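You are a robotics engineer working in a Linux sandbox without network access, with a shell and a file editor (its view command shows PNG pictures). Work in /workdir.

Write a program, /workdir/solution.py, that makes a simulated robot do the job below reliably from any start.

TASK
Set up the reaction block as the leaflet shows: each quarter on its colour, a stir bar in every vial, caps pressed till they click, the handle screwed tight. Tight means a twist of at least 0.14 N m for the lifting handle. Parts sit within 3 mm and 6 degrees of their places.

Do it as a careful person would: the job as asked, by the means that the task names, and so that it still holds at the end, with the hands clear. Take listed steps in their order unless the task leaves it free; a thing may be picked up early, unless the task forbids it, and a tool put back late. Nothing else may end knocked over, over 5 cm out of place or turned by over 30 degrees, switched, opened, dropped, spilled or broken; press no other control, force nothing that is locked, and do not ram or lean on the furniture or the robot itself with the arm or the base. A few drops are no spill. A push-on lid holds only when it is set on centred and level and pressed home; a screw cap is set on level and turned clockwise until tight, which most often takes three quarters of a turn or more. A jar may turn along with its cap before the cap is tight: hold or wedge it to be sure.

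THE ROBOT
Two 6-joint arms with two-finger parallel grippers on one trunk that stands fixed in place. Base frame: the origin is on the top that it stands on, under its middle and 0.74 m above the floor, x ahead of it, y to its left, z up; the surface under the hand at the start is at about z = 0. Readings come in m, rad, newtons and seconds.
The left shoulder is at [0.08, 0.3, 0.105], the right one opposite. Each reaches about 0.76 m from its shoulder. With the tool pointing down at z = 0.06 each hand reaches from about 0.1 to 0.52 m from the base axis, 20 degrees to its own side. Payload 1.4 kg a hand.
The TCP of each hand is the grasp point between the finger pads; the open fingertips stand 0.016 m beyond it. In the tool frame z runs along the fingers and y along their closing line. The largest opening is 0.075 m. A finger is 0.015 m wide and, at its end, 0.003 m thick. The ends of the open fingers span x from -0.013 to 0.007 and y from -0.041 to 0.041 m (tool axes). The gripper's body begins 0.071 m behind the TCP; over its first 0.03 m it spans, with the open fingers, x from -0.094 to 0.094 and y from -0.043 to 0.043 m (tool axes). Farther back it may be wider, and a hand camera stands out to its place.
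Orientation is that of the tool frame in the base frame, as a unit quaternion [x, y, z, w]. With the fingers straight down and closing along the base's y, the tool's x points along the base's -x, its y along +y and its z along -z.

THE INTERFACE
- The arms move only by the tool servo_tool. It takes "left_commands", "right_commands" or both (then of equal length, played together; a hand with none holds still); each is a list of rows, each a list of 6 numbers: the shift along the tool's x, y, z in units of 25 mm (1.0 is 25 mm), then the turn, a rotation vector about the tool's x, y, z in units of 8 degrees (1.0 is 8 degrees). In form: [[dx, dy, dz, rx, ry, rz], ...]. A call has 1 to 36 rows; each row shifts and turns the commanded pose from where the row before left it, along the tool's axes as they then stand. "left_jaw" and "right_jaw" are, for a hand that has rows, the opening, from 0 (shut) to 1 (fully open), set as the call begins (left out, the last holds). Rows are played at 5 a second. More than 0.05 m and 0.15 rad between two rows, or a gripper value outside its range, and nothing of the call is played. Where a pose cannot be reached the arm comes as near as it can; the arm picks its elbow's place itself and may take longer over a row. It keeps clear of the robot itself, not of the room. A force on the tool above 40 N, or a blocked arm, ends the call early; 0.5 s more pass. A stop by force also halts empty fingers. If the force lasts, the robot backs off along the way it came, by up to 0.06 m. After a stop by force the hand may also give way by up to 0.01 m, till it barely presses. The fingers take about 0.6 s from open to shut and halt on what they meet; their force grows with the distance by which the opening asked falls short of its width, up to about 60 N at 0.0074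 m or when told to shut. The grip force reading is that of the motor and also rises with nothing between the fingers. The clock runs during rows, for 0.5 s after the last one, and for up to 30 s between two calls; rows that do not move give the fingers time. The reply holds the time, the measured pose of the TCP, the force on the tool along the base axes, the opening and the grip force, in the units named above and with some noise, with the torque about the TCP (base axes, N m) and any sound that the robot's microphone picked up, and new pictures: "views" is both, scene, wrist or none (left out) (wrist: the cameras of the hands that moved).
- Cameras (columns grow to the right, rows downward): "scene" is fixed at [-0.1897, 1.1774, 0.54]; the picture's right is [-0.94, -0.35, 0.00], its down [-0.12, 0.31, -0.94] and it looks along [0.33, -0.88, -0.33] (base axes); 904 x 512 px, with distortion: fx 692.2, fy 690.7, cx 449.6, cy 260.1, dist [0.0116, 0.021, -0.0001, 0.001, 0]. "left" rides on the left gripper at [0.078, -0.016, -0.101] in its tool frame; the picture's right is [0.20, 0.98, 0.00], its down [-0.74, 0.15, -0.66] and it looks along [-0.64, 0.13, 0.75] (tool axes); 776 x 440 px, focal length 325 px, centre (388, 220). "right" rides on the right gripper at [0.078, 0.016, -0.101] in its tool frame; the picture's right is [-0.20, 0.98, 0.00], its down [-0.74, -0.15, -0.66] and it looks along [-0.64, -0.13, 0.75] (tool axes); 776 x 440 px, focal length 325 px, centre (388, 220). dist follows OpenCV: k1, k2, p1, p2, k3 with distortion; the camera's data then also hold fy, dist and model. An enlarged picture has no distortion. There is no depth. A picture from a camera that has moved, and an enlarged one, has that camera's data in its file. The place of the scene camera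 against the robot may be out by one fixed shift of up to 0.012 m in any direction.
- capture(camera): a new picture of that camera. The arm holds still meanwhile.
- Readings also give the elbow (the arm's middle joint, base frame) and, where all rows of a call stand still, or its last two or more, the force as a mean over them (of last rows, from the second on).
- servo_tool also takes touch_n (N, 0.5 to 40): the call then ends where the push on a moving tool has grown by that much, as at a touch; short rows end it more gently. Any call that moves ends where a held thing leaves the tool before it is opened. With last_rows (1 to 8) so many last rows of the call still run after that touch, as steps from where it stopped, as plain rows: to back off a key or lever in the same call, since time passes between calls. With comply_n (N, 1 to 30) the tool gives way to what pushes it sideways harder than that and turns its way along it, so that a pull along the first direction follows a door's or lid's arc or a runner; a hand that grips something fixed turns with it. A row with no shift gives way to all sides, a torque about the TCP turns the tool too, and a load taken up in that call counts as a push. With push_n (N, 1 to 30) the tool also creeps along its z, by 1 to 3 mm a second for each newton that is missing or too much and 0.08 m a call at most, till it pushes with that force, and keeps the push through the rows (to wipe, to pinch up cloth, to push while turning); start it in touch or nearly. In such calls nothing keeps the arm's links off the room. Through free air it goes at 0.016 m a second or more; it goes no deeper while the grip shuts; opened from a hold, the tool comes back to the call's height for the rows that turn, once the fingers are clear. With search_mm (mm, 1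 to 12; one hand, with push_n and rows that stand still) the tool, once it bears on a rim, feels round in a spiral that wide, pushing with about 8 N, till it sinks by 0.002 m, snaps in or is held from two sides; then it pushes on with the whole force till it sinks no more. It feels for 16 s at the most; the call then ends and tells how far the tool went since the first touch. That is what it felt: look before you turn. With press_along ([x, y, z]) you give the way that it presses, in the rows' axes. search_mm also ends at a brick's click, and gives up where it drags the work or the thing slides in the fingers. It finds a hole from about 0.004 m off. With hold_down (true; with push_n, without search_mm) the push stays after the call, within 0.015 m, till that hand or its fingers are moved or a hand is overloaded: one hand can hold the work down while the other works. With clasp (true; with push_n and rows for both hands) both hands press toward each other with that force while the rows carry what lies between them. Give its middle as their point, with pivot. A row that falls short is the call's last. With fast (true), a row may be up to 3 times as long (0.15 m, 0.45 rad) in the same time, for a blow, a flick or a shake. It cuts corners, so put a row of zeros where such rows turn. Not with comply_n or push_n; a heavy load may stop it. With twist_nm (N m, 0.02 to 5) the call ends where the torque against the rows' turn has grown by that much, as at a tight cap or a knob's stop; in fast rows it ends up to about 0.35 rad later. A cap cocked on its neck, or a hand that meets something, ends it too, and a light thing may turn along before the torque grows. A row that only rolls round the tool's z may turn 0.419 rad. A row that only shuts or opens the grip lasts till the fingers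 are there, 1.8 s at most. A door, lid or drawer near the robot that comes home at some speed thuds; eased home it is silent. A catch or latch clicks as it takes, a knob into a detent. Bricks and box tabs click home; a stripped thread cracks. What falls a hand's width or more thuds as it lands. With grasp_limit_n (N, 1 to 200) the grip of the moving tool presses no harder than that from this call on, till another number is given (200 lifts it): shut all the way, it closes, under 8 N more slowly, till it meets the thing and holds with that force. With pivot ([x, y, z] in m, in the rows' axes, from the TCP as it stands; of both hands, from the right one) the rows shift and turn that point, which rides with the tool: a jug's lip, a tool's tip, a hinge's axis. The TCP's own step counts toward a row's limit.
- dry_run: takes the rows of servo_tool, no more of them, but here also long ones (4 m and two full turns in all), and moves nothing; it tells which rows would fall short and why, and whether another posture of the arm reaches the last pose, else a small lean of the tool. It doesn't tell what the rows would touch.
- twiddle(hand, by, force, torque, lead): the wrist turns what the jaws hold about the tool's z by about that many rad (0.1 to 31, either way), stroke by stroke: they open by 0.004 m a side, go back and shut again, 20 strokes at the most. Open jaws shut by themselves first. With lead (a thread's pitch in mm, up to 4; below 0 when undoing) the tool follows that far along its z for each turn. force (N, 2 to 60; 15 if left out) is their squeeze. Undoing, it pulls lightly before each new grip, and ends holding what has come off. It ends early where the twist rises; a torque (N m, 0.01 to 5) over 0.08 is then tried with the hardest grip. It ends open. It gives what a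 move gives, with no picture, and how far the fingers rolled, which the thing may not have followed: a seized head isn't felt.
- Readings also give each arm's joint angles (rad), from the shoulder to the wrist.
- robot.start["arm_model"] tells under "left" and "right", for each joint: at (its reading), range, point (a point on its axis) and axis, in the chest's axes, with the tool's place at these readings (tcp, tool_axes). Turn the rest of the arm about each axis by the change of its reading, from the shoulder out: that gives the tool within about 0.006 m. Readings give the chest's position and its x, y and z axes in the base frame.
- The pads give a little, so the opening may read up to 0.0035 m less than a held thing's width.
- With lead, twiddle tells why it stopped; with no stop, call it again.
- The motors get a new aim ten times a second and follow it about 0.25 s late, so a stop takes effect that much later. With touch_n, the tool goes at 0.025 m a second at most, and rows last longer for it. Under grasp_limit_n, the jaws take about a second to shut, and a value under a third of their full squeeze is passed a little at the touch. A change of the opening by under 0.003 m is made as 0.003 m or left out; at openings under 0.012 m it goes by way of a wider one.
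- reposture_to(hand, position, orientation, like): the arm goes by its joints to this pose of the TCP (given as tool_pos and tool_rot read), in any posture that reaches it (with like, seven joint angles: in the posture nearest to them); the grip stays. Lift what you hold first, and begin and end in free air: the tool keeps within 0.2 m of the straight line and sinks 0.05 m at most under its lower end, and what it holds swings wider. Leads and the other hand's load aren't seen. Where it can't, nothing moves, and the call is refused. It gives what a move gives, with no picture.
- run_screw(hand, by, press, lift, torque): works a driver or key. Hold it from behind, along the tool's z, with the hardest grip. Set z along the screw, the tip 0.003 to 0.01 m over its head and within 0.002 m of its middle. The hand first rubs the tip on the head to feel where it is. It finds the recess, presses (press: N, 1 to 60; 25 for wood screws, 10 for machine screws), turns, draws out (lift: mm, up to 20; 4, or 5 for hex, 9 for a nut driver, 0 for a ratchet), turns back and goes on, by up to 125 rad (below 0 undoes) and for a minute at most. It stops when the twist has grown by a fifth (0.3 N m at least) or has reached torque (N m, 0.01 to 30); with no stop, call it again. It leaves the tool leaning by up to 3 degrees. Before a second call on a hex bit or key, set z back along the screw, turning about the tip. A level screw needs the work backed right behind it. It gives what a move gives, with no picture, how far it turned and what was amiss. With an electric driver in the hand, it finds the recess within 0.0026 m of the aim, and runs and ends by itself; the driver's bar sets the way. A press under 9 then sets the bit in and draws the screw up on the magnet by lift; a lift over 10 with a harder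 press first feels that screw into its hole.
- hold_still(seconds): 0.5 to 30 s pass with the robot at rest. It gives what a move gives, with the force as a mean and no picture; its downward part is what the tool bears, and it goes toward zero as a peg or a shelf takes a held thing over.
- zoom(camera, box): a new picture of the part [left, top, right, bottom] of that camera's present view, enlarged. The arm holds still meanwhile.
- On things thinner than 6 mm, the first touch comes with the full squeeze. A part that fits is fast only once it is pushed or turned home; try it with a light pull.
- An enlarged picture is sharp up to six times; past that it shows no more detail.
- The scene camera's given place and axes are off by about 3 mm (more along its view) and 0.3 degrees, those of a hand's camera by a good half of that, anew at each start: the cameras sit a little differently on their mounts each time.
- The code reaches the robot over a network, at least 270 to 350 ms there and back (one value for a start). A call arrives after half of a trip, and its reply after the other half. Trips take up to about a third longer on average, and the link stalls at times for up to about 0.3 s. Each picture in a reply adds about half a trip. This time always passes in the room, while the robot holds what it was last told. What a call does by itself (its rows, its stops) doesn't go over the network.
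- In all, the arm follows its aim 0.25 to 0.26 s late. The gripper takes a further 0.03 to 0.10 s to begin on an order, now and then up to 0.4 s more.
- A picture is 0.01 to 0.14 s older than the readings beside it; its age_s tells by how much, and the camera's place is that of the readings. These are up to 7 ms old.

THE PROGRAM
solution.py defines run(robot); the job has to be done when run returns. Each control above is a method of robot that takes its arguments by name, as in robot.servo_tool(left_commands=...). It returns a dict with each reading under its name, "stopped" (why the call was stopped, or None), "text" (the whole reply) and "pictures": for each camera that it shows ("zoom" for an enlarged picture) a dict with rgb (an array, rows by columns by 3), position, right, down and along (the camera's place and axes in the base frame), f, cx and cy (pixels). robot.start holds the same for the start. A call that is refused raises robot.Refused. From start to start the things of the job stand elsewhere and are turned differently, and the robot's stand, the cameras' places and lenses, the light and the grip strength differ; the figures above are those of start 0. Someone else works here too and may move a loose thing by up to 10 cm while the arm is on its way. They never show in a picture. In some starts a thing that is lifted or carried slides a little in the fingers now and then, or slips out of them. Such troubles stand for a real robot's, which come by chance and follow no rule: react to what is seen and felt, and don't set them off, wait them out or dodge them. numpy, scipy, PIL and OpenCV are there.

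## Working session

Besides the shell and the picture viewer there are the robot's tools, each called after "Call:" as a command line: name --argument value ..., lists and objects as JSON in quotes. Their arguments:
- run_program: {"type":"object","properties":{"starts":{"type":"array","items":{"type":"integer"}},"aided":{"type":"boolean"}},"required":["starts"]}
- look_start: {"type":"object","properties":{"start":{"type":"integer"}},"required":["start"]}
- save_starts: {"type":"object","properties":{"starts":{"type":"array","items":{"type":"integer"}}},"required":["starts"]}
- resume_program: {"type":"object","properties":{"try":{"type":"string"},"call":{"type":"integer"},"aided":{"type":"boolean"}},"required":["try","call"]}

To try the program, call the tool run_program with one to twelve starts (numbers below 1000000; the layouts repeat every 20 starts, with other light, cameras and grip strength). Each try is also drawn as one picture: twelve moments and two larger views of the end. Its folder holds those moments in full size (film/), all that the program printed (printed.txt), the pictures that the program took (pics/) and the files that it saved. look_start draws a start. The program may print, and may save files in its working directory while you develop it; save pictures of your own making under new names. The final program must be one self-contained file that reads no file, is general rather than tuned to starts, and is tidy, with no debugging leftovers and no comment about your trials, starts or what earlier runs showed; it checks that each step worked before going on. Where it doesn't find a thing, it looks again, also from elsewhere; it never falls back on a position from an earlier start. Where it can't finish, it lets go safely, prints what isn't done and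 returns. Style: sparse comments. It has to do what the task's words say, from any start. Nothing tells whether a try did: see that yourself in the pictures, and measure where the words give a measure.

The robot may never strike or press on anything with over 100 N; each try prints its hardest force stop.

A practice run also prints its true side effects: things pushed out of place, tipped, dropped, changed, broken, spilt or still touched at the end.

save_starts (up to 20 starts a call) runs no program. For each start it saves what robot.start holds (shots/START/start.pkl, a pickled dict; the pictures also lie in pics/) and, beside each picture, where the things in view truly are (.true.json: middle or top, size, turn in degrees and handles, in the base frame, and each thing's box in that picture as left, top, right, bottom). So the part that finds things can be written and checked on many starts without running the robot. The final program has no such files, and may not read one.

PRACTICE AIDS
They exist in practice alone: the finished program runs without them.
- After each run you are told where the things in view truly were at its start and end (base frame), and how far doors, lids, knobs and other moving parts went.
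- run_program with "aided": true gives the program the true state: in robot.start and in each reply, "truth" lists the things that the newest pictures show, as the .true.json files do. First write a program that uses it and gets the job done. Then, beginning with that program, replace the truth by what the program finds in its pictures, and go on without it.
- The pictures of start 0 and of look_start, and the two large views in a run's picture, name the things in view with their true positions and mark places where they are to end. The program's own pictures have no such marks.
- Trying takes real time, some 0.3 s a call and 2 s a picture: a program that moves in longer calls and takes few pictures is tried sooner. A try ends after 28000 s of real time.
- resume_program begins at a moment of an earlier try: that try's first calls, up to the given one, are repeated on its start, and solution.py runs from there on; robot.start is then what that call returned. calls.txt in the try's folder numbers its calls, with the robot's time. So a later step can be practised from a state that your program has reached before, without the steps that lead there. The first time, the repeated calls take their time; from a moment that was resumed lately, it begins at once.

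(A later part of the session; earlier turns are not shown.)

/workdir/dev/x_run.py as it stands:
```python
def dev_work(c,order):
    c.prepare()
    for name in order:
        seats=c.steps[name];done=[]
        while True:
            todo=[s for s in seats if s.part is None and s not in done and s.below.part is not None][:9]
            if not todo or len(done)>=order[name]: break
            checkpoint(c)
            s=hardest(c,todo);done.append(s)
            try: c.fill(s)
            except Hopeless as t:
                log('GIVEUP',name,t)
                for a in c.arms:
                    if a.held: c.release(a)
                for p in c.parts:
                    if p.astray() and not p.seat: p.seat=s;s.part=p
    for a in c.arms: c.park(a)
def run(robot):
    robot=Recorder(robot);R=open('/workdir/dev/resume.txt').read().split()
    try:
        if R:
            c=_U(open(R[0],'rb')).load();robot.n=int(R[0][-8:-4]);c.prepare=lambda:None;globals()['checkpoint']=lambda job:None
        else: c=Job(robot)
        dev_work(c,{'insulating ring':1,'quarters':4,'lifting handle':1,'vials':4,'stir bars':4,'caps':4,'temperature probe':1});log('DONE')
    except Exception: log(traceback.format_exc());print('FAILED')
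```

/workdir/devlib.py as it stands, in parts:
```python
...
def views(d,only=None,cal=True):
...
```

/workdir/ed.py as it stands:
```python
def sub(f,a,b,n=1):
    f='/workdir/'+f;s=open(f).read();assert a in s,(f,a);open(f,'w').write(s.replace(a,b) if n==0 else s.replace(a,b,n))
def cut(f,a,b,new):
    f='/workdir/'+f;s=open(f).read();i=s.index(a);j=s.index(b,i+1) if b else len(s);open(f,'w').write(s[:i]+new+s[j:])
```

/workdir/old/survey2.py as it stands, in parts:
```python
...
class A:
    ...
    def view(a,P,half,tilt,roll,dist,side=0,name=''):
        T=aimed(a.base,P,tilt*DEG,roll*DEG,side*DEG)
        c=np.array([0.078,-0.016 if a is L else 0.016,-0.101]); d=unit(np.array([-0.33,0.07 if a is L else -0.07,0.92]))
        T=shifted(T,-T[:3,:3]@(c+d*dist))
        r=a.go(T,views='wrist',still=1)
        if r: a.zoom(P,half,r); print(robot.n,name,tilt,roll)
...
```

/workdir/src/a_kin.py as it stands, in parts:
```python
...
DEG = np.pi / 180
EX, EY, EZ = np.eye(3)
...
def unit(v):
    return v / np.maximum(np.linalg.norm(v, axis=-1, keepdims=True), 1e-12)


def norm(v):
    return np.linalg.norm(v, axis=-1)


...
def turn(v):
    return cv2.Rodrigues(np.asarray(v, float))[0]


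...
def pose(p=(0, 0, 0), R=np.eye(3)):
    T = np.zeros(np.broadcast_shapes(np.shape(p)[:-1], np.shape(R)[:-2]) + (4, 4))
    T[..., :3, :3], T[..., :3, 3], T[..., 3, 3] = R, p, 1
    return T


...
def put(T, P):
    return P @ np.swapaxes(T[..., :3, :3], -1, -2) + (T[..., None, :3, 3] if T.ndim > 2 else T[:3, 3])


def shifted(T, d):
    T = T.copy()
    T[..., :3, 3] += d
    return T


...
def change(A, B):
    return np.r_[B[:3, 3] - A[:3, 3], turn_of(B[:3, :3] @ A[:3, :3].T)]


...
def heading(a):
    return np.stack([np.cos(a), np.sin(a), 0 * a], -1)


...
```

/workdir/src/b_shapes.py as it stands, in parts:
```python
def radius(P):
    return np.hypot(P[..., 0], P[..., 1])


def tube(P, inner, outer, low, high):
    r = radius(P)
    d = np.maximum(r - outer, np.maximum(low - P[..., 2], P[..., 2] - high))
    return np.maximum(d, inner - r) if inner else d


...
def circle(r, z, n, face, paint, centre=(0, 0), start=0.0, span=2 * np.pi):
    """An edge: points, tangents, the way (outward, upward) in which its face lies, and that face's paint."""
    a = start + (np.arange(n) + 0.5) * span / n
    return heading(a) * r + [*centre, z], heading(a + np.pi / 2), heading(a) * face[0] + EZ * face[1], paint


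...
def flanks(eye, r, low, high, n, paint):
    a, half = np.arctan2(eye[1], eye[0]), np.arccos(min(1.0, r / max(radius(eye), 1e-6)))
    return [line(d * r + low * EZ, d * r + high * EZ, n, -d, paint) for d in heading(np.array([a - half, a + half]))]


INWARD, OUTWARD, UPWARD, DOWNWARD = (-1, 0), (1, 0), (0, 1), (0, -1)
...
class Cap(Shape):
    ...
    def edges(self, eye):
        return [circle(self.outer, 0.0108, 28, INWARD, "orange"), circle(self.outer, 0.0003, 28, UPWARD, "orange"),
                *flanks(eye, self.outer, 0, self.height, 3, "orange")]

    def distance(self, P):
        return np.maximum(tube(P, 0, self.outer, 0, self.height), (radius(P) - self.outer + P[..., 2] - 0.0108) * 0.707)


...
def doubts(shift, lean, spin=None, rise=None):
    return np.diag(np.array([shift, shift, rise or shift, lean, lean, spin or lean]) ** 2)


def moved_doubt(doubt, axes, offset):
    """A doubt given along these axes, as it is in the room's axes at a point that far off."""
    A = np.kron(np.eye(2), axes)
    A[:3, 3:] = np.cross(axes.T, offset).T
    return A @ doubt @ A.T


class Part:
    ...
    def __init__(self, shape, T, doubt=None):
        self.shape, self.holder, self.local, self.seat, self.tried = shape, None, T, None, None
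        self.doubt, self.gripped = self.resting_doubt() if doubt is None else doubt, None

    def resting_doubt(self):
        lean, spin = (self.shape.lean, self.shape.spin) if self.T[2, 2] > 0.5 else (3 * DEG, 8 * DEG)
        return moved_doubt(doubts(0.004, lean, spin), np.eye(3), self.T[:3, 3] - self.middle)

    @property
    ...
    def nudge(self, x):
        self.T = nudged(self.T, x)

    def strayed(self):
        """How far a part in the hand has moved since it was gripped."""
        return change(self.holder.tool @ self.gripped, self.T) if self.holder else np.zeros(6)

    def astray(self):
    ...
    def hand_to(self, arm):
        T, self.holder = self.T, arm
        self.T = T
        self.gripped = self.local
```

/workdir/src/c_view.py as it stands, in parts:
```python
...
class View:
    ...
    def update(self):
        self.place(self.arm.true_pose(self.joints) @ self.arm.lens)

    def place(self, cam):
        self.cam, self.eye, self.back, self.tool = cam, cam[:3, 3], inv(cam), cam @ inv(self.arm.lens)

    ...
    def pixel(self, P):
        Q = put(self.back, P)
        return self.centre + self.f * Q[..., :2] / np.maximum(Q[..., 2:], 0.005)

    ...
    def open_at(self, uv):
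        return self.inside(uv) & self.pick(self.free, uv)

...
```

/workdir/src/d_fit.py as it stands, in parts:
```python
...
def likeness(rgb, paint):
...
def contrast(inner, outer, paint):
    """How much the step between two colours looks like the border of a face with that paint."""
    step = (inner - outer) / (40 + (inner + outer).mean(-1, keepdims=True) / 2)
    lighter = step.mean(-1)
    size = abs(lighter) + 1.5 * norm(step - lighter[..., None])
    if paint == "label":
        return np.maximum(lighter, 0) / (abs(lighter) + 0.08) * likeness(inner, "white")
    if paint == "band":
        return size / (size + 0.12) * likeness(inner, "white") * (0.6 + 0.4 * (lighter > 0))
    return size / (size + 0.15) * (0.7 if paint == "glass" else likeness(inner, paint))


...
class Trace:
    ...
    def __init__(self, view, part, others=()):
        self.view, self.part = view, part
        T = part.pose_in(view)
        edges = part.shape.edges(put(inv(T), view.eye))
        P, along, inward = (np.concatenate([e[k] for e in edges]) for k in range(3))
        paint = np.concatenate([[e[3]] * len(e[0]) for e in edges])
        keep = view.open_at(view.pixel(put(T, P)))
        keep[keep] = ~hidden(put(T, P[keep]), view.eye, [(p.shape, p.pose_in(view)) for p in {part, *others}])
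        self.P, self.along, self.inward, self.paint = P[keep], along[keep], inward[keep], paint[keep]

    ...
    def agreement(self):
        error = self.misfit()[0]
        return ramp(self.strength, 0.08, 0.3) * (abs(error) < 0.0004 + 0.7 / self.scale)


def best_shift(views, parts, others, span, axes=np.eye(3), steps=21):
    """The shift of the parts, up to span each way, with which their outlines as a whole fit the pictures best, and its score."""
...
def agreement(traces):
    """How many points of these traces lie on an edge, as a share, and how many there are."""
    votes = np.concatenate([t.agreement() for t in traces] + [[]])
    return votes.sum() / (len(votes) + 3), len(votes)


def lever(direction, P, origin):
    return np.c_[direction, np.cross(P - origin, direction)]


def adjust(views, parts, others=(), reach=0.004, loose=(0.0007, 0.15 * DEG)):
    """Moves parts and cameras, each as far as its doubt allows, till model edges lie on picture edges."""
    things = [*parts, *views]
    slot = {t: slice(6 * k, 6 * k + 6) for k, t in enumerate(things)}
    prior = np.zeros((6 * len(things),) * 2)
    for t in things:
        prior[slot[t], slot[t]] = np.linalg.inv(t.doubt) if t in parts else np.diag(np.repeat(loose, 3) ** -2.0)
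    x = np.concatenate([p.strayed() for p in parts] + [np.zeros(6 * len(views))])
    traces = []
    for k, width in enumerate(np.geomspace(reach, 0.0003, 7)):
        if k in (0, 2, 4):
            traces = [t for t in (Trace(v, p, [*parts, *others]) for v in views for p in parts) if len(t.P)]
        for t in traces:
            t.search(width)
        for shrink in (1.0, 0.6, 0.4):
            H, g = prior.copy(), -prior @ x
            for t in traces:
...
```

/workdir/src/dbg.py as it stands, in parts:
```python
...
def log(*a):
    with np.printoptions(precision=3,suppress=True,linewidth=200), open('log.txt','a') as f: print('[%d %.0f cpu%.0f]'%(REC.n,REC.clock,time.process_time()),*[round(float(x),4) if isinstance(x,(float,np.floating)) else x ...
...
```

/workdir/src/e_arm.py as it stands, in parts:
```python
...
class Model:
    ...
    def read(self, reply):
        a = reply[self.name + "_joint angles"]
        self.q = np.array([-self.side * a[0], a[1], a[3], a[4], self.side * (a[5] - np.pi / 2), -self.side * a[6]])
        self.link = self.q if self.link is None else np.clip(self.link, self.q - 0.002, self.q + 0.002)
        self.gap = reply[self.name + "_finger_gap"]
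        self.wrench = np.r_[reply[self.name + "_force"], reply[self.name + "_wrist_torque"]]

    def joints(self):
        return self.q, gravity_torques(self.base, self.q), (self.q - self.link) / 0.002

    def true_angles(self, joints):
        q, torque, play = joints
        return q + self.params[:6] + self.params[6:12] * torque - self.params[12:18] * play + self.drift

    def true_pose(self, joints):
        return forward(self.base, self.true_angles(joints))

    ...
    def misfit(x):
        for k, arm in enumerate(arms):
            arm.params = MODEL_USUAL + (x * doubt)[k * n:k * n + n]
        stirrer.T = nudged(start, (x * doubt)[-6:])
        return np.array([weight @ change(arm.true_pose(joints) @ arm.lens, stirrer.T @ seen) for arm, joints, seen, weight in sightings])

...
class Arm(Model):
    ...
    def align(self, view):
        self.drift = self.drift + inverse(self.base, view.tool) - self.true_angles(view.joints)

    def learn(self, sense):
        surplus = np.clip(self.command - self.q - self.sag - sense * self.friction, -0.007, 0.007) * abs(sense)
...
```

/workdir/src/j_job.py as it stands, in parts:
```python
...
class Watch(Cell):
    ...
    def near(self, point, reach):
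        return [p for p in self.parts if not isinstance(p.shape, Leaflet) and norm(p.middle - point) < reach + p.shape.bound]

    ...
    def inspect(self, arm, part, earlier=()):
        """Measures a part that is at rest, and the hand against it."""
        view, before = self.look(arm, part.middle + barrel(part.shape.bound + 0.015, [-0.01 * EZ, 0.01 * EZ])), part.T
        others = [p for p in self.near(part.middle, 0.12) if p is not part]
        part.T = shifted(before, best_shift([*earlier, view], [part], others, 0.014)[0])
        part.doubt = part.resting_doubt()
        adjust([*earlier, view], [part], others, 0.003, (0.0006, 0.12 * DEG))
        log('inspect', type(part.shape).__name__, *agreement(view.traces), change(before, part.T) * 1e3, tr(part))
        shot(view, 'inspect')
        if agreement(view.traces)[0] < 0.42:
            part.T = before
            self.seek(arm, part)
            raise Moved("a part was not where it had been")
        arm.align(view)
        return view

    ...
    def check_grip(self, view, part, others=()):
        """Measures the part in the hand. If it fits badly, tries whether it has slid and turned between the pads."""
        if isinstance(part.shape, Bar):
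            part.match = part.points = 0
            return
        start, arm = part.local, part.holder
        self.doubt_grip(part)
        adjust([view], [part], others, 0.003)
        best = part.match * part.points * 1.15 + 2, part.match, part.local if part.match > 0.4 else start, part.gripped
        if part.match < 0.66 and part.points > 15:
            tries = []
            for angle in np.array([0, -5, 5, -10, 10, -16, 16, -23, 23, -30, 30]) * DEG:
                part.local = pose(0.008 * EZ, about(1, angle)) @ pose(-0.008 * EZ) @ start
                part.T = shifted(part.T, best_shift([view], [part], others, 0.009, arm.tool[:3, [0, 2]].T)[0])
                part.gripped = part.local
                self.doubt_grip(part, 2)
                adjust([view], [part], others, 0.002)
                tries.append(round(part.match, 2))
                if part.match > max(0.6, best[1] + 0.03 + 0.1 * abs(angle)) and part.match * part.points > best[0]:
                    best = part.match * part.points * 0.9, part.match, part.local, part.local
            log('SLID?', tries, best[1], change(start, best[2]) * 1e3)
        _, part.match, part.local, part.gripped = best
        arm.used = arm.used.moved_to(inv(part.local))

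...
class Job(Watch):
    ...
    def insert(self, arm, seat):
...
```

View /workdir/view/m.png

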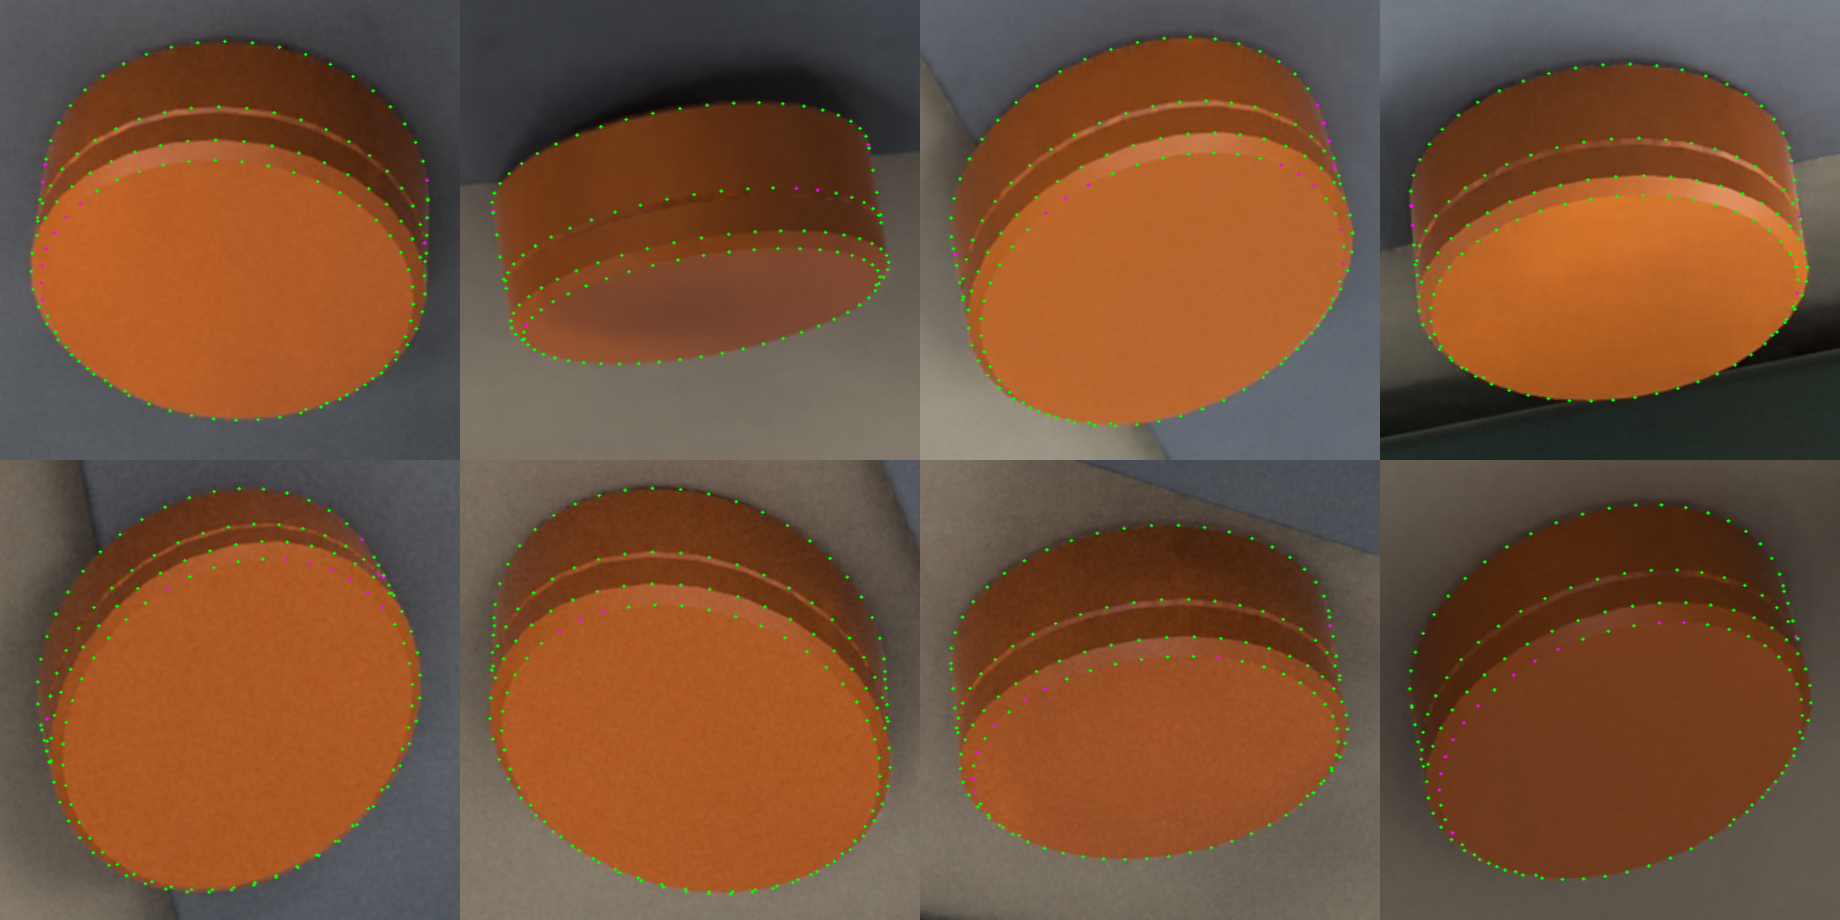

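```bash
cd /workdir; cat > /tmp/e.py <<'E'
import sys;sys.path.insert(0,'/workdir')
from ed import *
sub('src/b_shapes.py','''        return [circle(self.outer, 0.0108, 28, INWARD, "orange"), circle(self.outer, 0.0003, 28, UPWARD, "orange"),
                *flanks(eye, self.outer, 0, self.height, 3, "orange")]

    def distance(self, P):
        return np.maximum(tube(P, 0, self.outer, 0, self.height), (radius(P) - self.outer + P[..., 2] - 0.0108) * 0.707)
''','''        """An edge is a fold where the faces on both its sides are in sight, and part of the outline elsewhere."""
        out, chamfer = flanks(eye, self.outer, 0, self.height, 3, "rim"), (0.75, 0.66)
        for r, z, faces, fold in ((self.outer, 0.0002, (DOWNWARD, OUTWARD), "fold"), (self.outer, 0.0073, (OUTWARD, OUTWARD), "fine"),
                                  (0.01695, 0.01085, (OUTWARD, chamfer), "fold"), (0.01595, self.height, (chamfer, UPWARD), "fine")):
            P, along, _, _ = circle(r, z, 32, INWARD, None)
            seen = sum((circle(r, z, 32, face, None)[2] * unit(eye - P)).sum(1) > 0.03 for face in faces)
            out += [(P[i], along[i], unit(self.middle - P[i]), paint) for i, paint in ((seen == 1, "rim"), (seen == 2, fold)) if i.any()]
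        return out

    def distance(self, P):
        return np.maximum(tube(P, 0, self.outer, 0, self.height), (radius(P) - self.outer + P[..., 2] - 0.01085) * 0.707)
''')
sub('src/d_fit.py','''    return size / (size + 0.15) * (0.7 if paint == "glass" else likeness(inner, paint))
''','''    if paint in ("rim", "fold", "fine"):
        beyond = likeness(outer, "orange")
        return size / (size + 0.15) * likeness(inner, "orange") * (1 - 0.7 * beyond if paint == "rim" else beyond)
    return size / (size + 0.15) * (0.7 if paint == "glass" else likeness(inner, paint))
''')
sub('src/d_fit.py','''        keep = view.open_at(view.pixel(put(T, P)))
''','''        keep = view.open_at(view.pixel(put(T, P))) & ((paint != "fine") | (view.f > 2500 * norm(view.eye - T[:3, 3])))
''')
sub('src/d_fit.py','''    x = np.concatenate([p.strayed() for p in parts] + [np.zeros(6 * len(views))])
''','''    x = np.concatenate([t.strayed() for t in things])
''')
sub('src/d_fit.py','''def lever(direction''','''def closeness(views):
    """A finer measure than agreement, for choosing between fits that both agree."""
    votes = np.concatenate([t.strength * np.exp(-0.5 * (t.misfit()[0] / (0.0001 + 0.5 / t.scale)) ** 2) for v in views for t in v.traces] + [[]])
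    return votes.sum() / (len(votes) + 30)


def lever(direction''')
sub('src/c_view.py','''        self.place(self.arm.true_pose(self.joints) @ self.arm.lens)
''','''        self.expected = self.arm.true_pose(self.joints) @ self.arm.lens
        self.place(self.expected)

    def strayed(self):
        return change(self.expected, self.cam)
''')
sub('src/e_arm.py','''self.true_angles(view.joints)
''','''self.true_angles(view.joints)
        view.update()
''')
sub('src/b_shapes.py','''        self.doubt, self.gripped = self.resting_doubt() if doubt is None else doubt, None

    def resting_doubt(self):
        lean, spin = (self.shape.lean, self.shape.spin) if self.T[2, 2] > 0.5 else (3 * DEG, 8 * DEG)
        return moved_doubt(doubts(0.004, lean, spin), np.eye(3), self.T[:3, 3] - self.middle)
''','''        self.doubt, self.expected = self.resting_doubt() if doubt is None else doubt, None

    def resting_doubt(self, shift=0.004, lean=None):
        lean, spin = (lean or self.shape.lean, self.shape.spin) if self.T[2, 2] > 0.5 else (3 * DEG, 8 * DEG)
        return moved_doubt(doubts(shift, lean, spin, 0.0035), np.eye(3), self.T[:3, 3] - self.middle)
''')
sub('src/b_shapes.py','''        """How far a part in the hand has moved since it was gripped."""
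        return change(self.holder.tool @ self.gripped, self.T) if self.holder else np.zeros(6)
''','''        """How far the part is from the pose round which its doubt is centred."""
        if self.expected is None:
            return np.zeros(6)
        return change(self.holder.tool @ self.expected if self.holder else self.expected, self.T)
''')
sub('src/b_shapes.py','''        self.gripped = self.local
''','''        self.expected = self.local if arm else None
''')
s=open('src/j_job.py').read().replace('part.gripped','part.expected');open('src/j_job.py','w').write(s)
cut('src/j_job.py','''        others = [p for p in self.near(part.middle, 0.12) if p is not part]
''','''        log('inspect\'''','''        views, others, fits = [*earlier, view], [p for p in self.near(part.middle, 0.12) if p is not part], []
        loose = np.array([0.0006, 0.12 * DEG]) * (1 + 1.5 * norm(views[0].joints[0] - arm.q))
        for T, lean, bonus in postures(part):
            for v in views:
                v.place(v.expected)
            part.T = part.expected = T
            part.doubt = part.resting_doubt(0.01, lean)
            part.T = shifted(T, best_shift(views[:1], [part], others, 0.014, np.eye(3)[:2], 29)[0])
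            if earlier:
                view.nudge(np.r_[-best_shift([view], [part], others, 0.01, view.cam[:3, :2].T)[0], 0, 0, 0])
            adjust(views, [part], others, 0.003, loose)
            fits.append((closeness(views) * bonus, part.T, view.cam, agreement(view.traces)[0]))
        _, part.T, cam, match = max(fits, key=lambda fit: fit[0])
        part.expected, part.fits = None, fits
        view.place(cam)
''')
sub('src/j_job.py','''*agreement(view.traces), change(before''','''match, change(before''')
sub('src/j_job.py','''        if agreement(view.traces)[0] < 0.42:
''','''        if match < 0.42:
''')
sub('src/j_job.py','''class Watch(Cell):''','''def postures(part):
    """Poses from which to fit a resting part, how far it may lean off each, and their weights. A cap may lie aslant on a board's edge."""
    if not isinstance(part.shape, Cap) or part.T[2, 2] < 0.85:
        return [(part.T, None, 1)]
    leaning = lambda v: pose(part.middle, turn(v)) @ pose(-part.shape.middle)
    return [(leaning(0 * EZ), DEG, 1.06), (part.T, None, 1)] + [(leaning(v), None, 1) for v in heading(np.arange(5) * 72 * DEG) * 17 * DEG]


class Watch(Cell):''')
E
cat ed.py; python /tmp/e.py; ./build.sh src/dbg.py dev/x_run.py; sed -n '/def inspect/,/return view/p' src/j_job.py; cat /tmp/r0.txt /tmp/r1.txt | wc -l
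```

```text
def sub(f,a,b,n=1):
    f='/workdir/'+f;s=open(f).read();assert a in s,(f,a);open(f,'w').write(s.replace(a,b) if n==0 else s.replace(a,b,n))
def cut(f,a,b,new):
    f='/workdir/'+f;s=open(f).read();i=s.index(a);j=s.index(b,i+1) if b else len(s);open(f,'w').write(s[:i]+new+s[j:])
2397 solution.py
    def inspect(self, arm, part, earlier=()):
        """Measures a part that is at rest, and the hand against it."""
        view, before = self.look(arm, part.middle + barrel(part.shape.bound + 0.015, [-0.01 * EZ, 0.01 * EZ])), part.T
        views, others, fits = [*earlier, view], [p for p in self.near(part.middle, 0.12) if p is not part], []
        loose = np.array([0.0006, 0.12 * DEG]) * (1 + 1.5 * norm(views[0].joints[0] - arm.q))
        for T, lean, bonus in postures(part):
            for v in views:
                v.place(v.expected)
            part.T = part.expected = T
            part.doubt = part.resting_doubt(0.01, lean)
            part.T = shifted(T, best_shift(views[:1], [part], others, 0.014, np.eye(3)[:2], 29)[0])
            if earlier:
                view.nudge(np.r_[-best_shift([view], [part], others, 0.01, view.cam[:3, :2].T)[0], 0, 0, 0])
            adjust(views, [part], others, 0.003, loose)
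            fits.append((closeness(views) * bonus, part.T, view.cam, agreement(view.traces)[0]))
        _, part.T, cam, match = max(fits, key=lambda fit: fit[0])
        part.expected, part.fits = None, fits
        view.place(cam)
        log('inspect', type(part.shape).__name__, match, change(before, part.T) * 1e3, tr(part))
        shot(view, 'inspect')
        if match < 0.42:
            part.T = before
            self.seek(arm, part)
            raise Moved("a part was not where it had been")
        arm.align(view)
        return view
10
```

```bash
cd /workdir; wc -l src/*.py; cat build.sh; tail -3 /tmp/r0.txt /tmp/r1.txt; ps aux | grep python | head
```

```text
   139 src/a_kin.py
   284 src/b_shapes.py
    81 src/c_view.py
   190 src/d_fit.py
    55 src/dbg.py
   237 src/e_arm.py
   140 src/f_room.py
   299 src/g_find.py
   165 src/h_cell.py
   233 src/i_plan.py
   549 src/j_job.py
  2372 total
#!/bin/bash
# build.sh EXTRA... : concatenates src/[a-z]_*.py and the extras into solution.py
cd /workdir; cat src/[a-z]_*.py "$@" > solution.py; python3 -m py_compile solution.py && wc -l solution.py
agent     8553  0.0  0.0   4320  2652 ?        S    05:36   0:00 grep pythontail: option used in invalid context -- 3
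```

```bash
cd /workdir; cat src/a_kin.py src/b_shapes.py
```

```text
import contextlib
import copy
import functools
import itertools

import cv2
import numpy as np
from scipy.optimize import least_squares
from scipy.spatial.transform import Rotation

DEG = np.pi / 180
EX, EY, EZ = np.eye(3)

# Arm joints: azimuth, shoulder, elbow, wrist pitch, wrist yaw, roll.
SHOULDER = (0.02, 0.1051)
UPPER, FORE, WRIST, TOOL = 0.264, (0.245, 0.06), 0.074, np.array([0.044, 0, 0.1663])
LOW = np.array([-2.5, -1.2, 0.72, -1.5, -1.45, -2.05])
HIGH = np.array([2.5, 2.0, 3.0, 1.536, 1.45, 2.05])
TOOL_AXES = np.array([[0.0, 0, 1], [0, 1, 0], [-1, 0, 0]])


def unit(v):
    return v / np.maximum(np.linalg.norm(v, axis=-1, keepdims=True), 1e-12)


def norm(v):
    return np.linalg.norm(v, axis=-1)


def wrap(a):
    return (a + np.pi) % (2 * np.pi) - np.pi


def grid(*axes):
    return np.stack(np.meshgrid(*axes, indexing="ij"), -1).reshape(-1, len(axes)).astype(float)


def turn(v):
    return cv2.Rodrigues(np.asarray(v, float))[0]


def turn_of(R):
    return Rotation.from_matrix(R).as_rotvec()


def about(axis, angle):
    c, s = np.cos(angle), np.sin(angle)
    i, j = (axis + 1) % 3, (axis + 2) % 3
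    R = np.zeros(np.shape(angle) + (3, 3))
    R[..., axis, axis] = 1
    R[..., i, i] = R[..., j, j] = c
    R[..., j, i], R[..., i, j] = s, -s
    return R


def pose(p=(0, 0, 0), R=np.eye(3)):
    T = np.zeros(np.broadcast_shapes(np.shape(p)[:-1], np.shape(R)[:-2]) + (4, 4))
    T[..., :3, :3], T[..., :3, 3], T[..., 3, 3] = R, p, 1
    return T


def spins(step, span=360):
    return pose(R=about(2, np.arange(0, span, step) * DEG))


def inv(T):
    return np.linalg.inv(T)


def put(T, P):
    return P @ np.swapaxes(T[..., :3, :3], -1, -2) + (T[..., None, :3, 3] if T.ndim > 2 else T[:3, 3])


def shifted(T, d):
    T = T.copy()
    T[..., :3, 3] += d
    return T


def nudged(T, x):
    return pose(T[:3, 3] + x[:3], turn(x[3:]) @ T[:3, :3])


def change(A, B):
    return np.r_[B[:3, 3] - A[:3, 3], turn_of(B[:3, :3] @ A[:3, :3].T)]


def yaw_of(T):
    return np.arctan2(T[1, 0], T[0, 0])


def tilt_of(T):
    return np.arccos(np.clip(T[2, 2], -1, 1))


def heading(a):
    return np.stack([np.cos(a), np.sin(a), 0 * a], -1)


def links(base, q):
    """Poses of upper arm, forearm, wrist link and tool for joint angles q (..., 6)."""
    q = np.asarray(q, float)
    Z = about(2, q[..., 0])
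    upper = pose(base + Z @ [SHOULDER[0], 0, SHOULDER[1]], Z @ about(1, q[..., 1]))
    fore = upper @ pose([0, 0, UPPER], about(1, q[..., 2] - np.pi / 2))
    wrist = fore @ pose([FORE[0], 0, FORE[1]], about(1, q[..., 3]))
    hand = wrist @ pose([WRIST, 0, 0], about(2, q[..., 4]) @ about(0, q[..., 5]))
    return upper, fore, wrist, hand @ pose(TOOL_AXES @ TOOL, TOOL_AXES)


def forward(base, q):
    return links(base, q)[3]


def inverse(base, T):
    W = T[..., :3, 3] - T[..., :3, :3] @ TOOL - base
    azimuth = np.arctan2(W[..., 1], W[..., 0])
    M = about(2, -azimuth) @ T[..., :3, :3] @ TOOL_AXES.T
    pitch = np.arctan2(-M[..., 2, 0], M[..., 0, 0])
    r = np.hypot(W[..., 0], W[..., 1]) - SHOULDER[0] - WRIST * np.cos(pitch)
    h = W[..., 2] - SHOULDER[1] + WRIST * np.sin(pitch)
    fore = np.hypot(*FORE)
    bend = np.arccos(np.clip((r * r + h * h - UPPER ** 2 - fore ** 2) / (2 * UPPER * fore), -1, 1))
    shoulder = np.arctan2(r, h) - np.arctan2(fore * np.sin(bend), UPPER + fore * np.cos(bend))
    elbow = bend + np.arctan2(FORE[1], FORE[0])
    return np.stack([azimuth, shoulder, elbow, wrap(pitch - shoulder - elbow + np.pi / 2),
                     np.arcsin(np.clip(M[..., 1, 0], -1, 1)), np.arctan2(-M[..., 1, 2], M[..., 1, 1])], -1)


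def leeway(q):
    return np.minimum(q - LOW, HIGH - q).min(-1)


def aimed(base, p, tilt=0.0, roll=0.0, side=0.0):
    """Tool pose at p, leaning away from the arm's base by tilt and to its left by side."""
    Z = about(2, np.arctan2(p[1] - base[1], p[0] - base[0]))
    return pose(p, Z @ about(1, -tilt) @ about(0, side) @ np.diag([-1.0, 1, -1]) @ about(2, roll))




def radius(P):
    return np.hypot(P[..., 0], P[..., 1])


def tube(P, inner, outer, low, high):
    r = radius(P)
    d = np.maximum(r - outer, np.maximum(low - P[..., 2], P[..., 2] - high))
    return np.maximum(d, inner - r) if inner else d


def block(P, low, high):
    return np.maximum(np.subtract(low, P), P - high).max(-1)


def circle(r, z, n, face, paint, centre=(0, 0), start=0.0, span=2 * np.pi):
    """An edge: points, tangents, the way (outward, upward) in which its face lies, and that face's paint."""
    a = start + (np.arange(n) + 0.5) * span / n
    return heading(a) * r + [*centre, z], heading(a + np.pi / 2), heading(a) * face[0] + EZ * face[1], paint


def line(a, b, n, face, paint):
    a, b = np.array(a, float), np.array(b, float)
    return a + (b - a) * np.linspace(0.08, 0.92, n)[:, None], np.tile(unit(b - a), (n, 1)), np.tile(face, (n, 1)), paint


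def flanks(eye, r, low, high, n, paint):
    a, half = np.arctan2(eye[1], eye[0]), np.arccos(min(1.0, r / max(radius(eye), 1e-6)))
    return [line(d * r + low * EZ, d * r + high * EZ, n, -d, paint) for d in heading(np.array([a - half, a + half]))]


INWARD, OUTWARD, UPWARD, DOWNWARD = (-1, 0), (1, 0), (0, 1), (0, -1)
QUADRANT = {"yellow": 0, "green": np.pi / 2, "blue": np.pi, "red": -np.pi / 2}
PLATE, FLOOR, RIM, POST, STUD = 0.066, 0.072, 0.084, 0.106, 0.118
PITCH_CIRCLE = 0.037


def spots(r, z, n):
    return circle(r, z, n, INWARD, None)[0]


class Shape:
    """Lean and spin say how far a resting part may be off its guess, and sway how far it may turn in the fingers.
    Drop is the height of its painted body, fall that from which it may be left to slide into its seat, and play its room there.
    Lead is how far it goes into the seat at first, and lies are the tilts and spins at which it can lie once it has fallen."""
    opaque, symmetric, paint, lean, spin, sway, count = True, True, "steel", 4 * DEG, 1e-4, 1.2 * DEG, 1
    outer, height, drop, fall, play, squeeze, least = 0.0, 0.0, 0.0, 0.0, 0.001, 25, 0.85
    lead, bias, lies = 0.008, 0.0, [(90, 0)]

    def __init__(self, paint=None):
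        self.paint = paint or self.paint
        self.middle = EZ * self.height / 2
        self.bound = np.hypot(self.outer, self.height / 2)

    def stencil(self):
        """Points of the top face, and points just beside it."""
        return spots(self.outer * 0.6, self.height - 0.002, 8), spots(self.outer + 0.005, self.height - 0.002, 12)

    def hides(self, P):
        return self.distance(P) < -0.0002


class Leaflet(Shape):
    """A board that leans back along x, with the origin in the middle of its foot."""
    outer, height = 0.33, 0.28

    def distance(self, P):
        return np.maximum(block(P, (0, -0.215, -0.1), (0.2, 0.215, self.height)), 0.48 * P[..., 2] - 0.877 * P[..., 0])


class Stirrer(Shape):
    outer, height, symmetric = 0.15, STUD, False

    def edges(self, eye):
        dots = [circle(0.013, FLOOR, 28, INWARD, c, 0.036 * heading(a + np.pi / 4)[:2]) for c, a in QUADRANT.items()]
        return dots + [circle(0.062, RIM - 0.002, 40, OUTWARD, "steel"), circle(0.066, RIM - 0.0003, 40, INWARD, "steel"),
                       circle(0.008, POST - 0.001, 12, INWARD, "steel"), circle(0.002, STUD, 8, INWARD, "steel"),
                       *flanks(eye, 0.008, FLOOR + 0.012, POST, 6, "steel")]

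    def distance(self, P):
        rim = np.maximum(tube(P, 0.062, 0.066, PLATE, RIM), (P[..., 2] - RIM + 0.064 - radius(P)) * 0.707)
        ribs = np.maximum(tube(P, 0, 0.062, PLATE, FLOOR + 0.008), np.minimum(abs(P[..., 0]), abs(P[..., 1])) - 0.0015)
        return np.minimum.reduce([block(P, (-0.125, -0.08, -0.1), (0.081, 0.08, 0.056)), tube(P, 0, 0.077, 0.05, PLATE),
                                  tube(P, 0, 0.066, 0.05, FLOOR), rim, ribs, tube(P, 0, 0.008, FLOOR, POST), tube(P, 0, 0.003, POST, STUD)])


class Ring(Shape):
    inner, outer, height, paint = 0.0666, 0.075, 0.028, "white"
    drop, fall, sway, squeeze, lies = height, 0.012, 5 * DEG, 50, [(12, 0), (24, 0)]

    def stencil(self):
        return spots(0.071, self.height, 24), np.vstack([spots(0.059, self.height, 16), spots(0.083, self.height, 16)])

    def edges(self, eye):
        return [circle(self.outer, 0.0275, 48, INWARD, "white"), circle(self.outer, 0.001, 48, UPWARD, "white"),
                circle(self.inner, 0.026, 48, OUTWARD, "white"), circle(self.inner, 0.0017, 48, UPWARD, "white"),
                *flanks(eye, self.outer, 0, self.height, 4, "white")]

    def distance(self, P):
        return np.maximum(tube(P, self.inner, self.outer, 0, self.height), (P[..., 2] - 0.026 + self.inner - radius(P)) * 0.707)


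class Quarter(Shape):
    """Its origin lies under the vial hole, its x points away from the holder's axis."""
    outer, height, symmetric = 0.044, 0.034, False
    arc, flat, nose, bore, depth = 0.0609, 0.0019, 0.0095, 0.0142, 0.029
    socket, drop, lean, spin = np.array([0.0061, -0.0298]), height, 6 * DEG, 8 * DEG
    fall, sway, squeeze, lead, bias, lies = 0.005, 5 * DEG, 45, 0.011, 0.001, [(90, 135), (90, -135), (180, 0), (90, 0)]

    def stencil(self):
        P = grid(np.arange(-0.036, 0.037, 0.006), np.arange(-0.051, 0.052, 0.006), [self.height])
        d = self.outline(P)
        return P[(d < -0.002) & (radius(P) > self.bore + 0.002)][::2], P[(d > 0.002) & (d < 0.007)][::2]

    def outline(self, P):
        Q = P + EX * PITCH_CIRCLE
        return np.maximum.reduce([radius(Q) - self.arc, self.nose - Q[..., 0], self.flat - (Q[..., 0] - abs(Q[..., 1])) * 0.7071])

    def corners(self):
        far, near = np.sqrt(self.arc ** 2 - self.flat ** 2), self.nose * np.sqrt(2) - self.flat
        P = np.array([[near, self.flat, 0], [far, self.flat, 0], [self.flat, far, 0], [self.flat, near, 0]])
        return P @ about(2, np.pi / 4) - EX * PITCH_CIRCLE

    def edges(self, eye):
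        C, top, half, paint = self.corners() + EZ * 0.0003, EZ * 0.0333, np.pi / 4 - np.arcsin(self.flat / self.arc), self.paint
        out = [circle(self.arc, z, 14, face, paint, (-PITCH_CIRCLE, 0), -half, 2 * half) for z, face in ((0.0003, UPWARD), (0.0336, INWARD))]
        out += [circle(self.bore, 0.0325, 24, OUTWARD, paint)]
        for i, j, n in ((0, 1, 10), (2, 3, 10), (3, 0, 3)):
            out += [line(C[i], C[j], n, EZ, paint), line(C[i] + top, C[j] + top, n, np.cross(EZ, unit(C[j] - C[i])), paint)]
        out += [line(c, c + top, 5, -unit(c), paint) for c in C]
        if paint == "red":
            out += [circle(0.0025, 0.0325, 10, OUTWARD, paint, self.socket)]
        return out

    def distance(self, P):
        body = np.maximum.reduce([self.outline(P), -P[..., 2], P[..., 2] - 0.0336])
        r = np.minimum(radius(P) - self.bore, radius(P[..., :2] - self.socket) - 0.0025 if self.paint == "red" else 1)
        hole = np.minimum(r, (r + 0.0325 - P[..., 2]) * 0.707)
        return np.maximum(body, -np.maximum(hole, self.height - self.depth - P[..., 2]))


class Handle(Shape):
    outer, height, shaft, neck, paint = 0.014, 0.074, 0.007, 0.0566, "black"
    drop, play, squeeze, lies = height - neck, 0.0002, 35, [(83.5, 0), (180, 0)]

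    def edges(self, eye):
        return [circle(0.0118, self.height, 20, INWARD, "black"), circle(0.0134, self.neck, 24, UPWARD, "black"),
                circle(self.shaft, 0, 20, UPWARD, "steel"), circle(self.shaft, 0.0135, 20, UPWARD, "steel"),
                *flanks(eye, 0.0137, self.neck, 0.071, 5, "black"), *flanks(eye, self.shaft, 0, self.neck, 14, "steel")]

    def distance(self, P):
        return np.minimum(tube(P, 0, self.shaft, 0, 0.07), tube(P, 0, 0.0134, self.neck, self.height))


class Probe(Shape):
    outer, height, rod, neck, paint = 0.0065, 0.1, 0.002, 0.0768, "orange"
    drop, fall, lies = height - neck, 0.012, [(87, 0)]

    def edges(self, eye):
        return [circle(self.outer, 0.098, 16, INWARD, "orange"), circle(self.outer, self.neck, 16, UPWARD, "orange"),
                *flanks(eye, self.outer, self.neck, self.height, 8, "orange"), *flanks(eye, self.rod, 0, self.neck, 18, "steel")]

    def distance(self, P):
        return np.minimum(tube(P, 0, self.rod, 0, self.height), tube(P, 0, self.outer, self.neck, 0.098))


class Vial(Shape):
    outer, height, label, opaque, paint = 0.0137, 0.0617, (0.0378, 0.0478), False, "label"
    count, lean, fall = 4, 1.5 * DEG, 0.017

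    def edges(self, eye):
        return [circle(0.0139, self.label[0], 28, UPWARD, "band"), circle(0.0139, self.label[1], 28, DOWNWARD, "band"),
                circle(self.outer, self.height, 24, INWARD, "glass"), circle(0.0126, 0.001, 20, INWARD, "glass"),
                *flanks(eye, 0.0139, *self.label, 4, "band"), *flanks(eye, self.outer, 0, self.height, 12, "glass")]

    def distance(self, P):
        return tube(P, 0, self.outer, 0, self.height)

    def hides(self, P):
        return tube(P, 0.0121, 0.0136, self.label[0] + 0.002, self.label[1] - 0.0003) < 0


class Cap(Shape):
    outer, height, paint = 0.0169, 0.012, "orange"
    count, lean, drop, play, squeeze, lies = 4, 8 * DEG, height, 0.0005, 35, [(15, 0), (90, 0), (180, 0)]

    def edges(self, eye):
        """An edge is a fold where the faces on both its sides are in sight, and part of the outline elsewhere."""
        out, chamfer = flanks(eye, self.outer, 0, self.height, 3, "rim"), (0.75, 0.66)
        for r, z, faces, fold in ((self.outer, 0.0002, (DOWNWARD, OUTWARD), "fold"), (self.outer, 0.0073, (OUTWARD, OUTWARD), "fine"),
                                  (0.01695, 0.01085, (OUTWARD, chamfer), "fold"), (0.01595, self.height, (chamfer, UPWARD), "fine")):
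            P, along, _, _ = circle(r, z, 32, INWARD, None)
            seen = sum((circle(r, z, 32, face, None)[2] * unit(eye - P)).sum(1) > 0.03 for face in faces)
            out += [(P[i], along[i], unit(self.middle - P[i]), paint) for i, paint in ((seen == 1, "rim"), (seen == 2, fold)) if i.any()]
        return out

    def distance(self, P):
        return np.maximum(tube(P, 0, self.outer, 0, self.height), (radius(P) - self.outer + P[..., 2] - 0.01085) * 0.707)


class Bar(Shape):
    """A short rod along y, with the origin in its middle."""
    outer, thick, symmetric, paint = 0.009, 0.0035, False, "label"
    count, lean, spin, drop, squeeze, least = 4, 2 * DEG, 10 * DEG, 0.002, 12, 1.36

    def stencil(self):
        return grid([0], np.linspace(-0.006, 0.006, 4), [0.001]), spots(1, 0, 12) * [0.008, 0.0135, 0]

    def edges(self, eye):
        R = about(0, -np.pi / 2)
        rod = [circle(0.0022, -self.outer, 10, UPWARD, "label"), circle(0.0022, self.outer, 10, DOWNWARD, "label"),
               *flanks(eye @ R, 0.0034, -0.007, 0.007, 8, "label")]
        return [(P @ R.T, along @ R.T, face @ R.T, paint) for P, along, face, paint in rod]

    def distance(self, P):
        return tube(P[..., [2, 0, 1]], 0, self.thick, -self.outer, self.outer)


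class Post(Shape):
    def __init__(self, outer, height):
        self.outer, self.height = outer, height
        super().__init__()

    def distance(self, P):
        return tube(P, 0, self.outer, 0, self.height)


def doubts(shift, lean, spin=None, rise=None):
    return np.diag(np.array([shift, shift, rise or shift, lean, lean, spin or lean]) ** 2)


def moved_doubt(doubt, axes, offset):
    """A doubt given along these axes, as it is in the room's axes at a point that far off."""
    A = np.kron(np.eye(2), axes)
    A[:3, 3:] = np.cross(axes.T, offset).T
    return A @ doubt @ A.T


class Part:
    """A thing with its pose: in the room, or in the frame of the tool that holds it."""

    def __init__(self, shape, T, doubt=None):
        self.shape, self.holder, self.local, self.seat, self.tried = shape, None, T, None, None
        self.doubt, self.expected = self.resting_doubt() if doubt is None else doubt, None

    def resting_doubt(self, shift=0.004, lean=None):
        lean, spin = (lean or self.shape.lean, self.shape.spin) if self.T[2, 2] > 0.5 else (3 * DEG, 8 * DEG)
        return moved_doubt(doubts(shift, lean, spin, 0.0035), np.eye(3), self.T[:3, 3] - self.middle)

    @property
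    def T(self):
        return self.holder.tool @ self.local if self.holder else self.local

    @T.setter
    def T(self, T):
        self.local = inv(self.holder.tool) @ T if self.holder else T

    @property
    def middle(self):
        return put(self.T, self.shape.middle)

    def pose_in(self, view):
        return view.tool @ self.local if self.holder is view.arm else self.T

    def nudge(self, x):
        self.T = nudged(self.T, x)

    def strayed(self):
        """How far the part is from the pose round which its doubt is centred."""
        if self.expected is None:
            return np.zeros(6)
        return change(self.holder.tool @ self.expected if self.holder else self.expected, self.T)

    def astray(self):
        """Whether it was let go over a seat and is still there, though not seated."""
        return bool(self.tried) and radius((self.T - self.tried.T)[:3, 3]) < 0.02 and self.T[2, 3] > self.tried.T[2, 3] - 0.01

    def hand_to(self, arm):
        T, self.holder = self.T, arm
        self.T = T
        self.expected = self.local if arm else None
```

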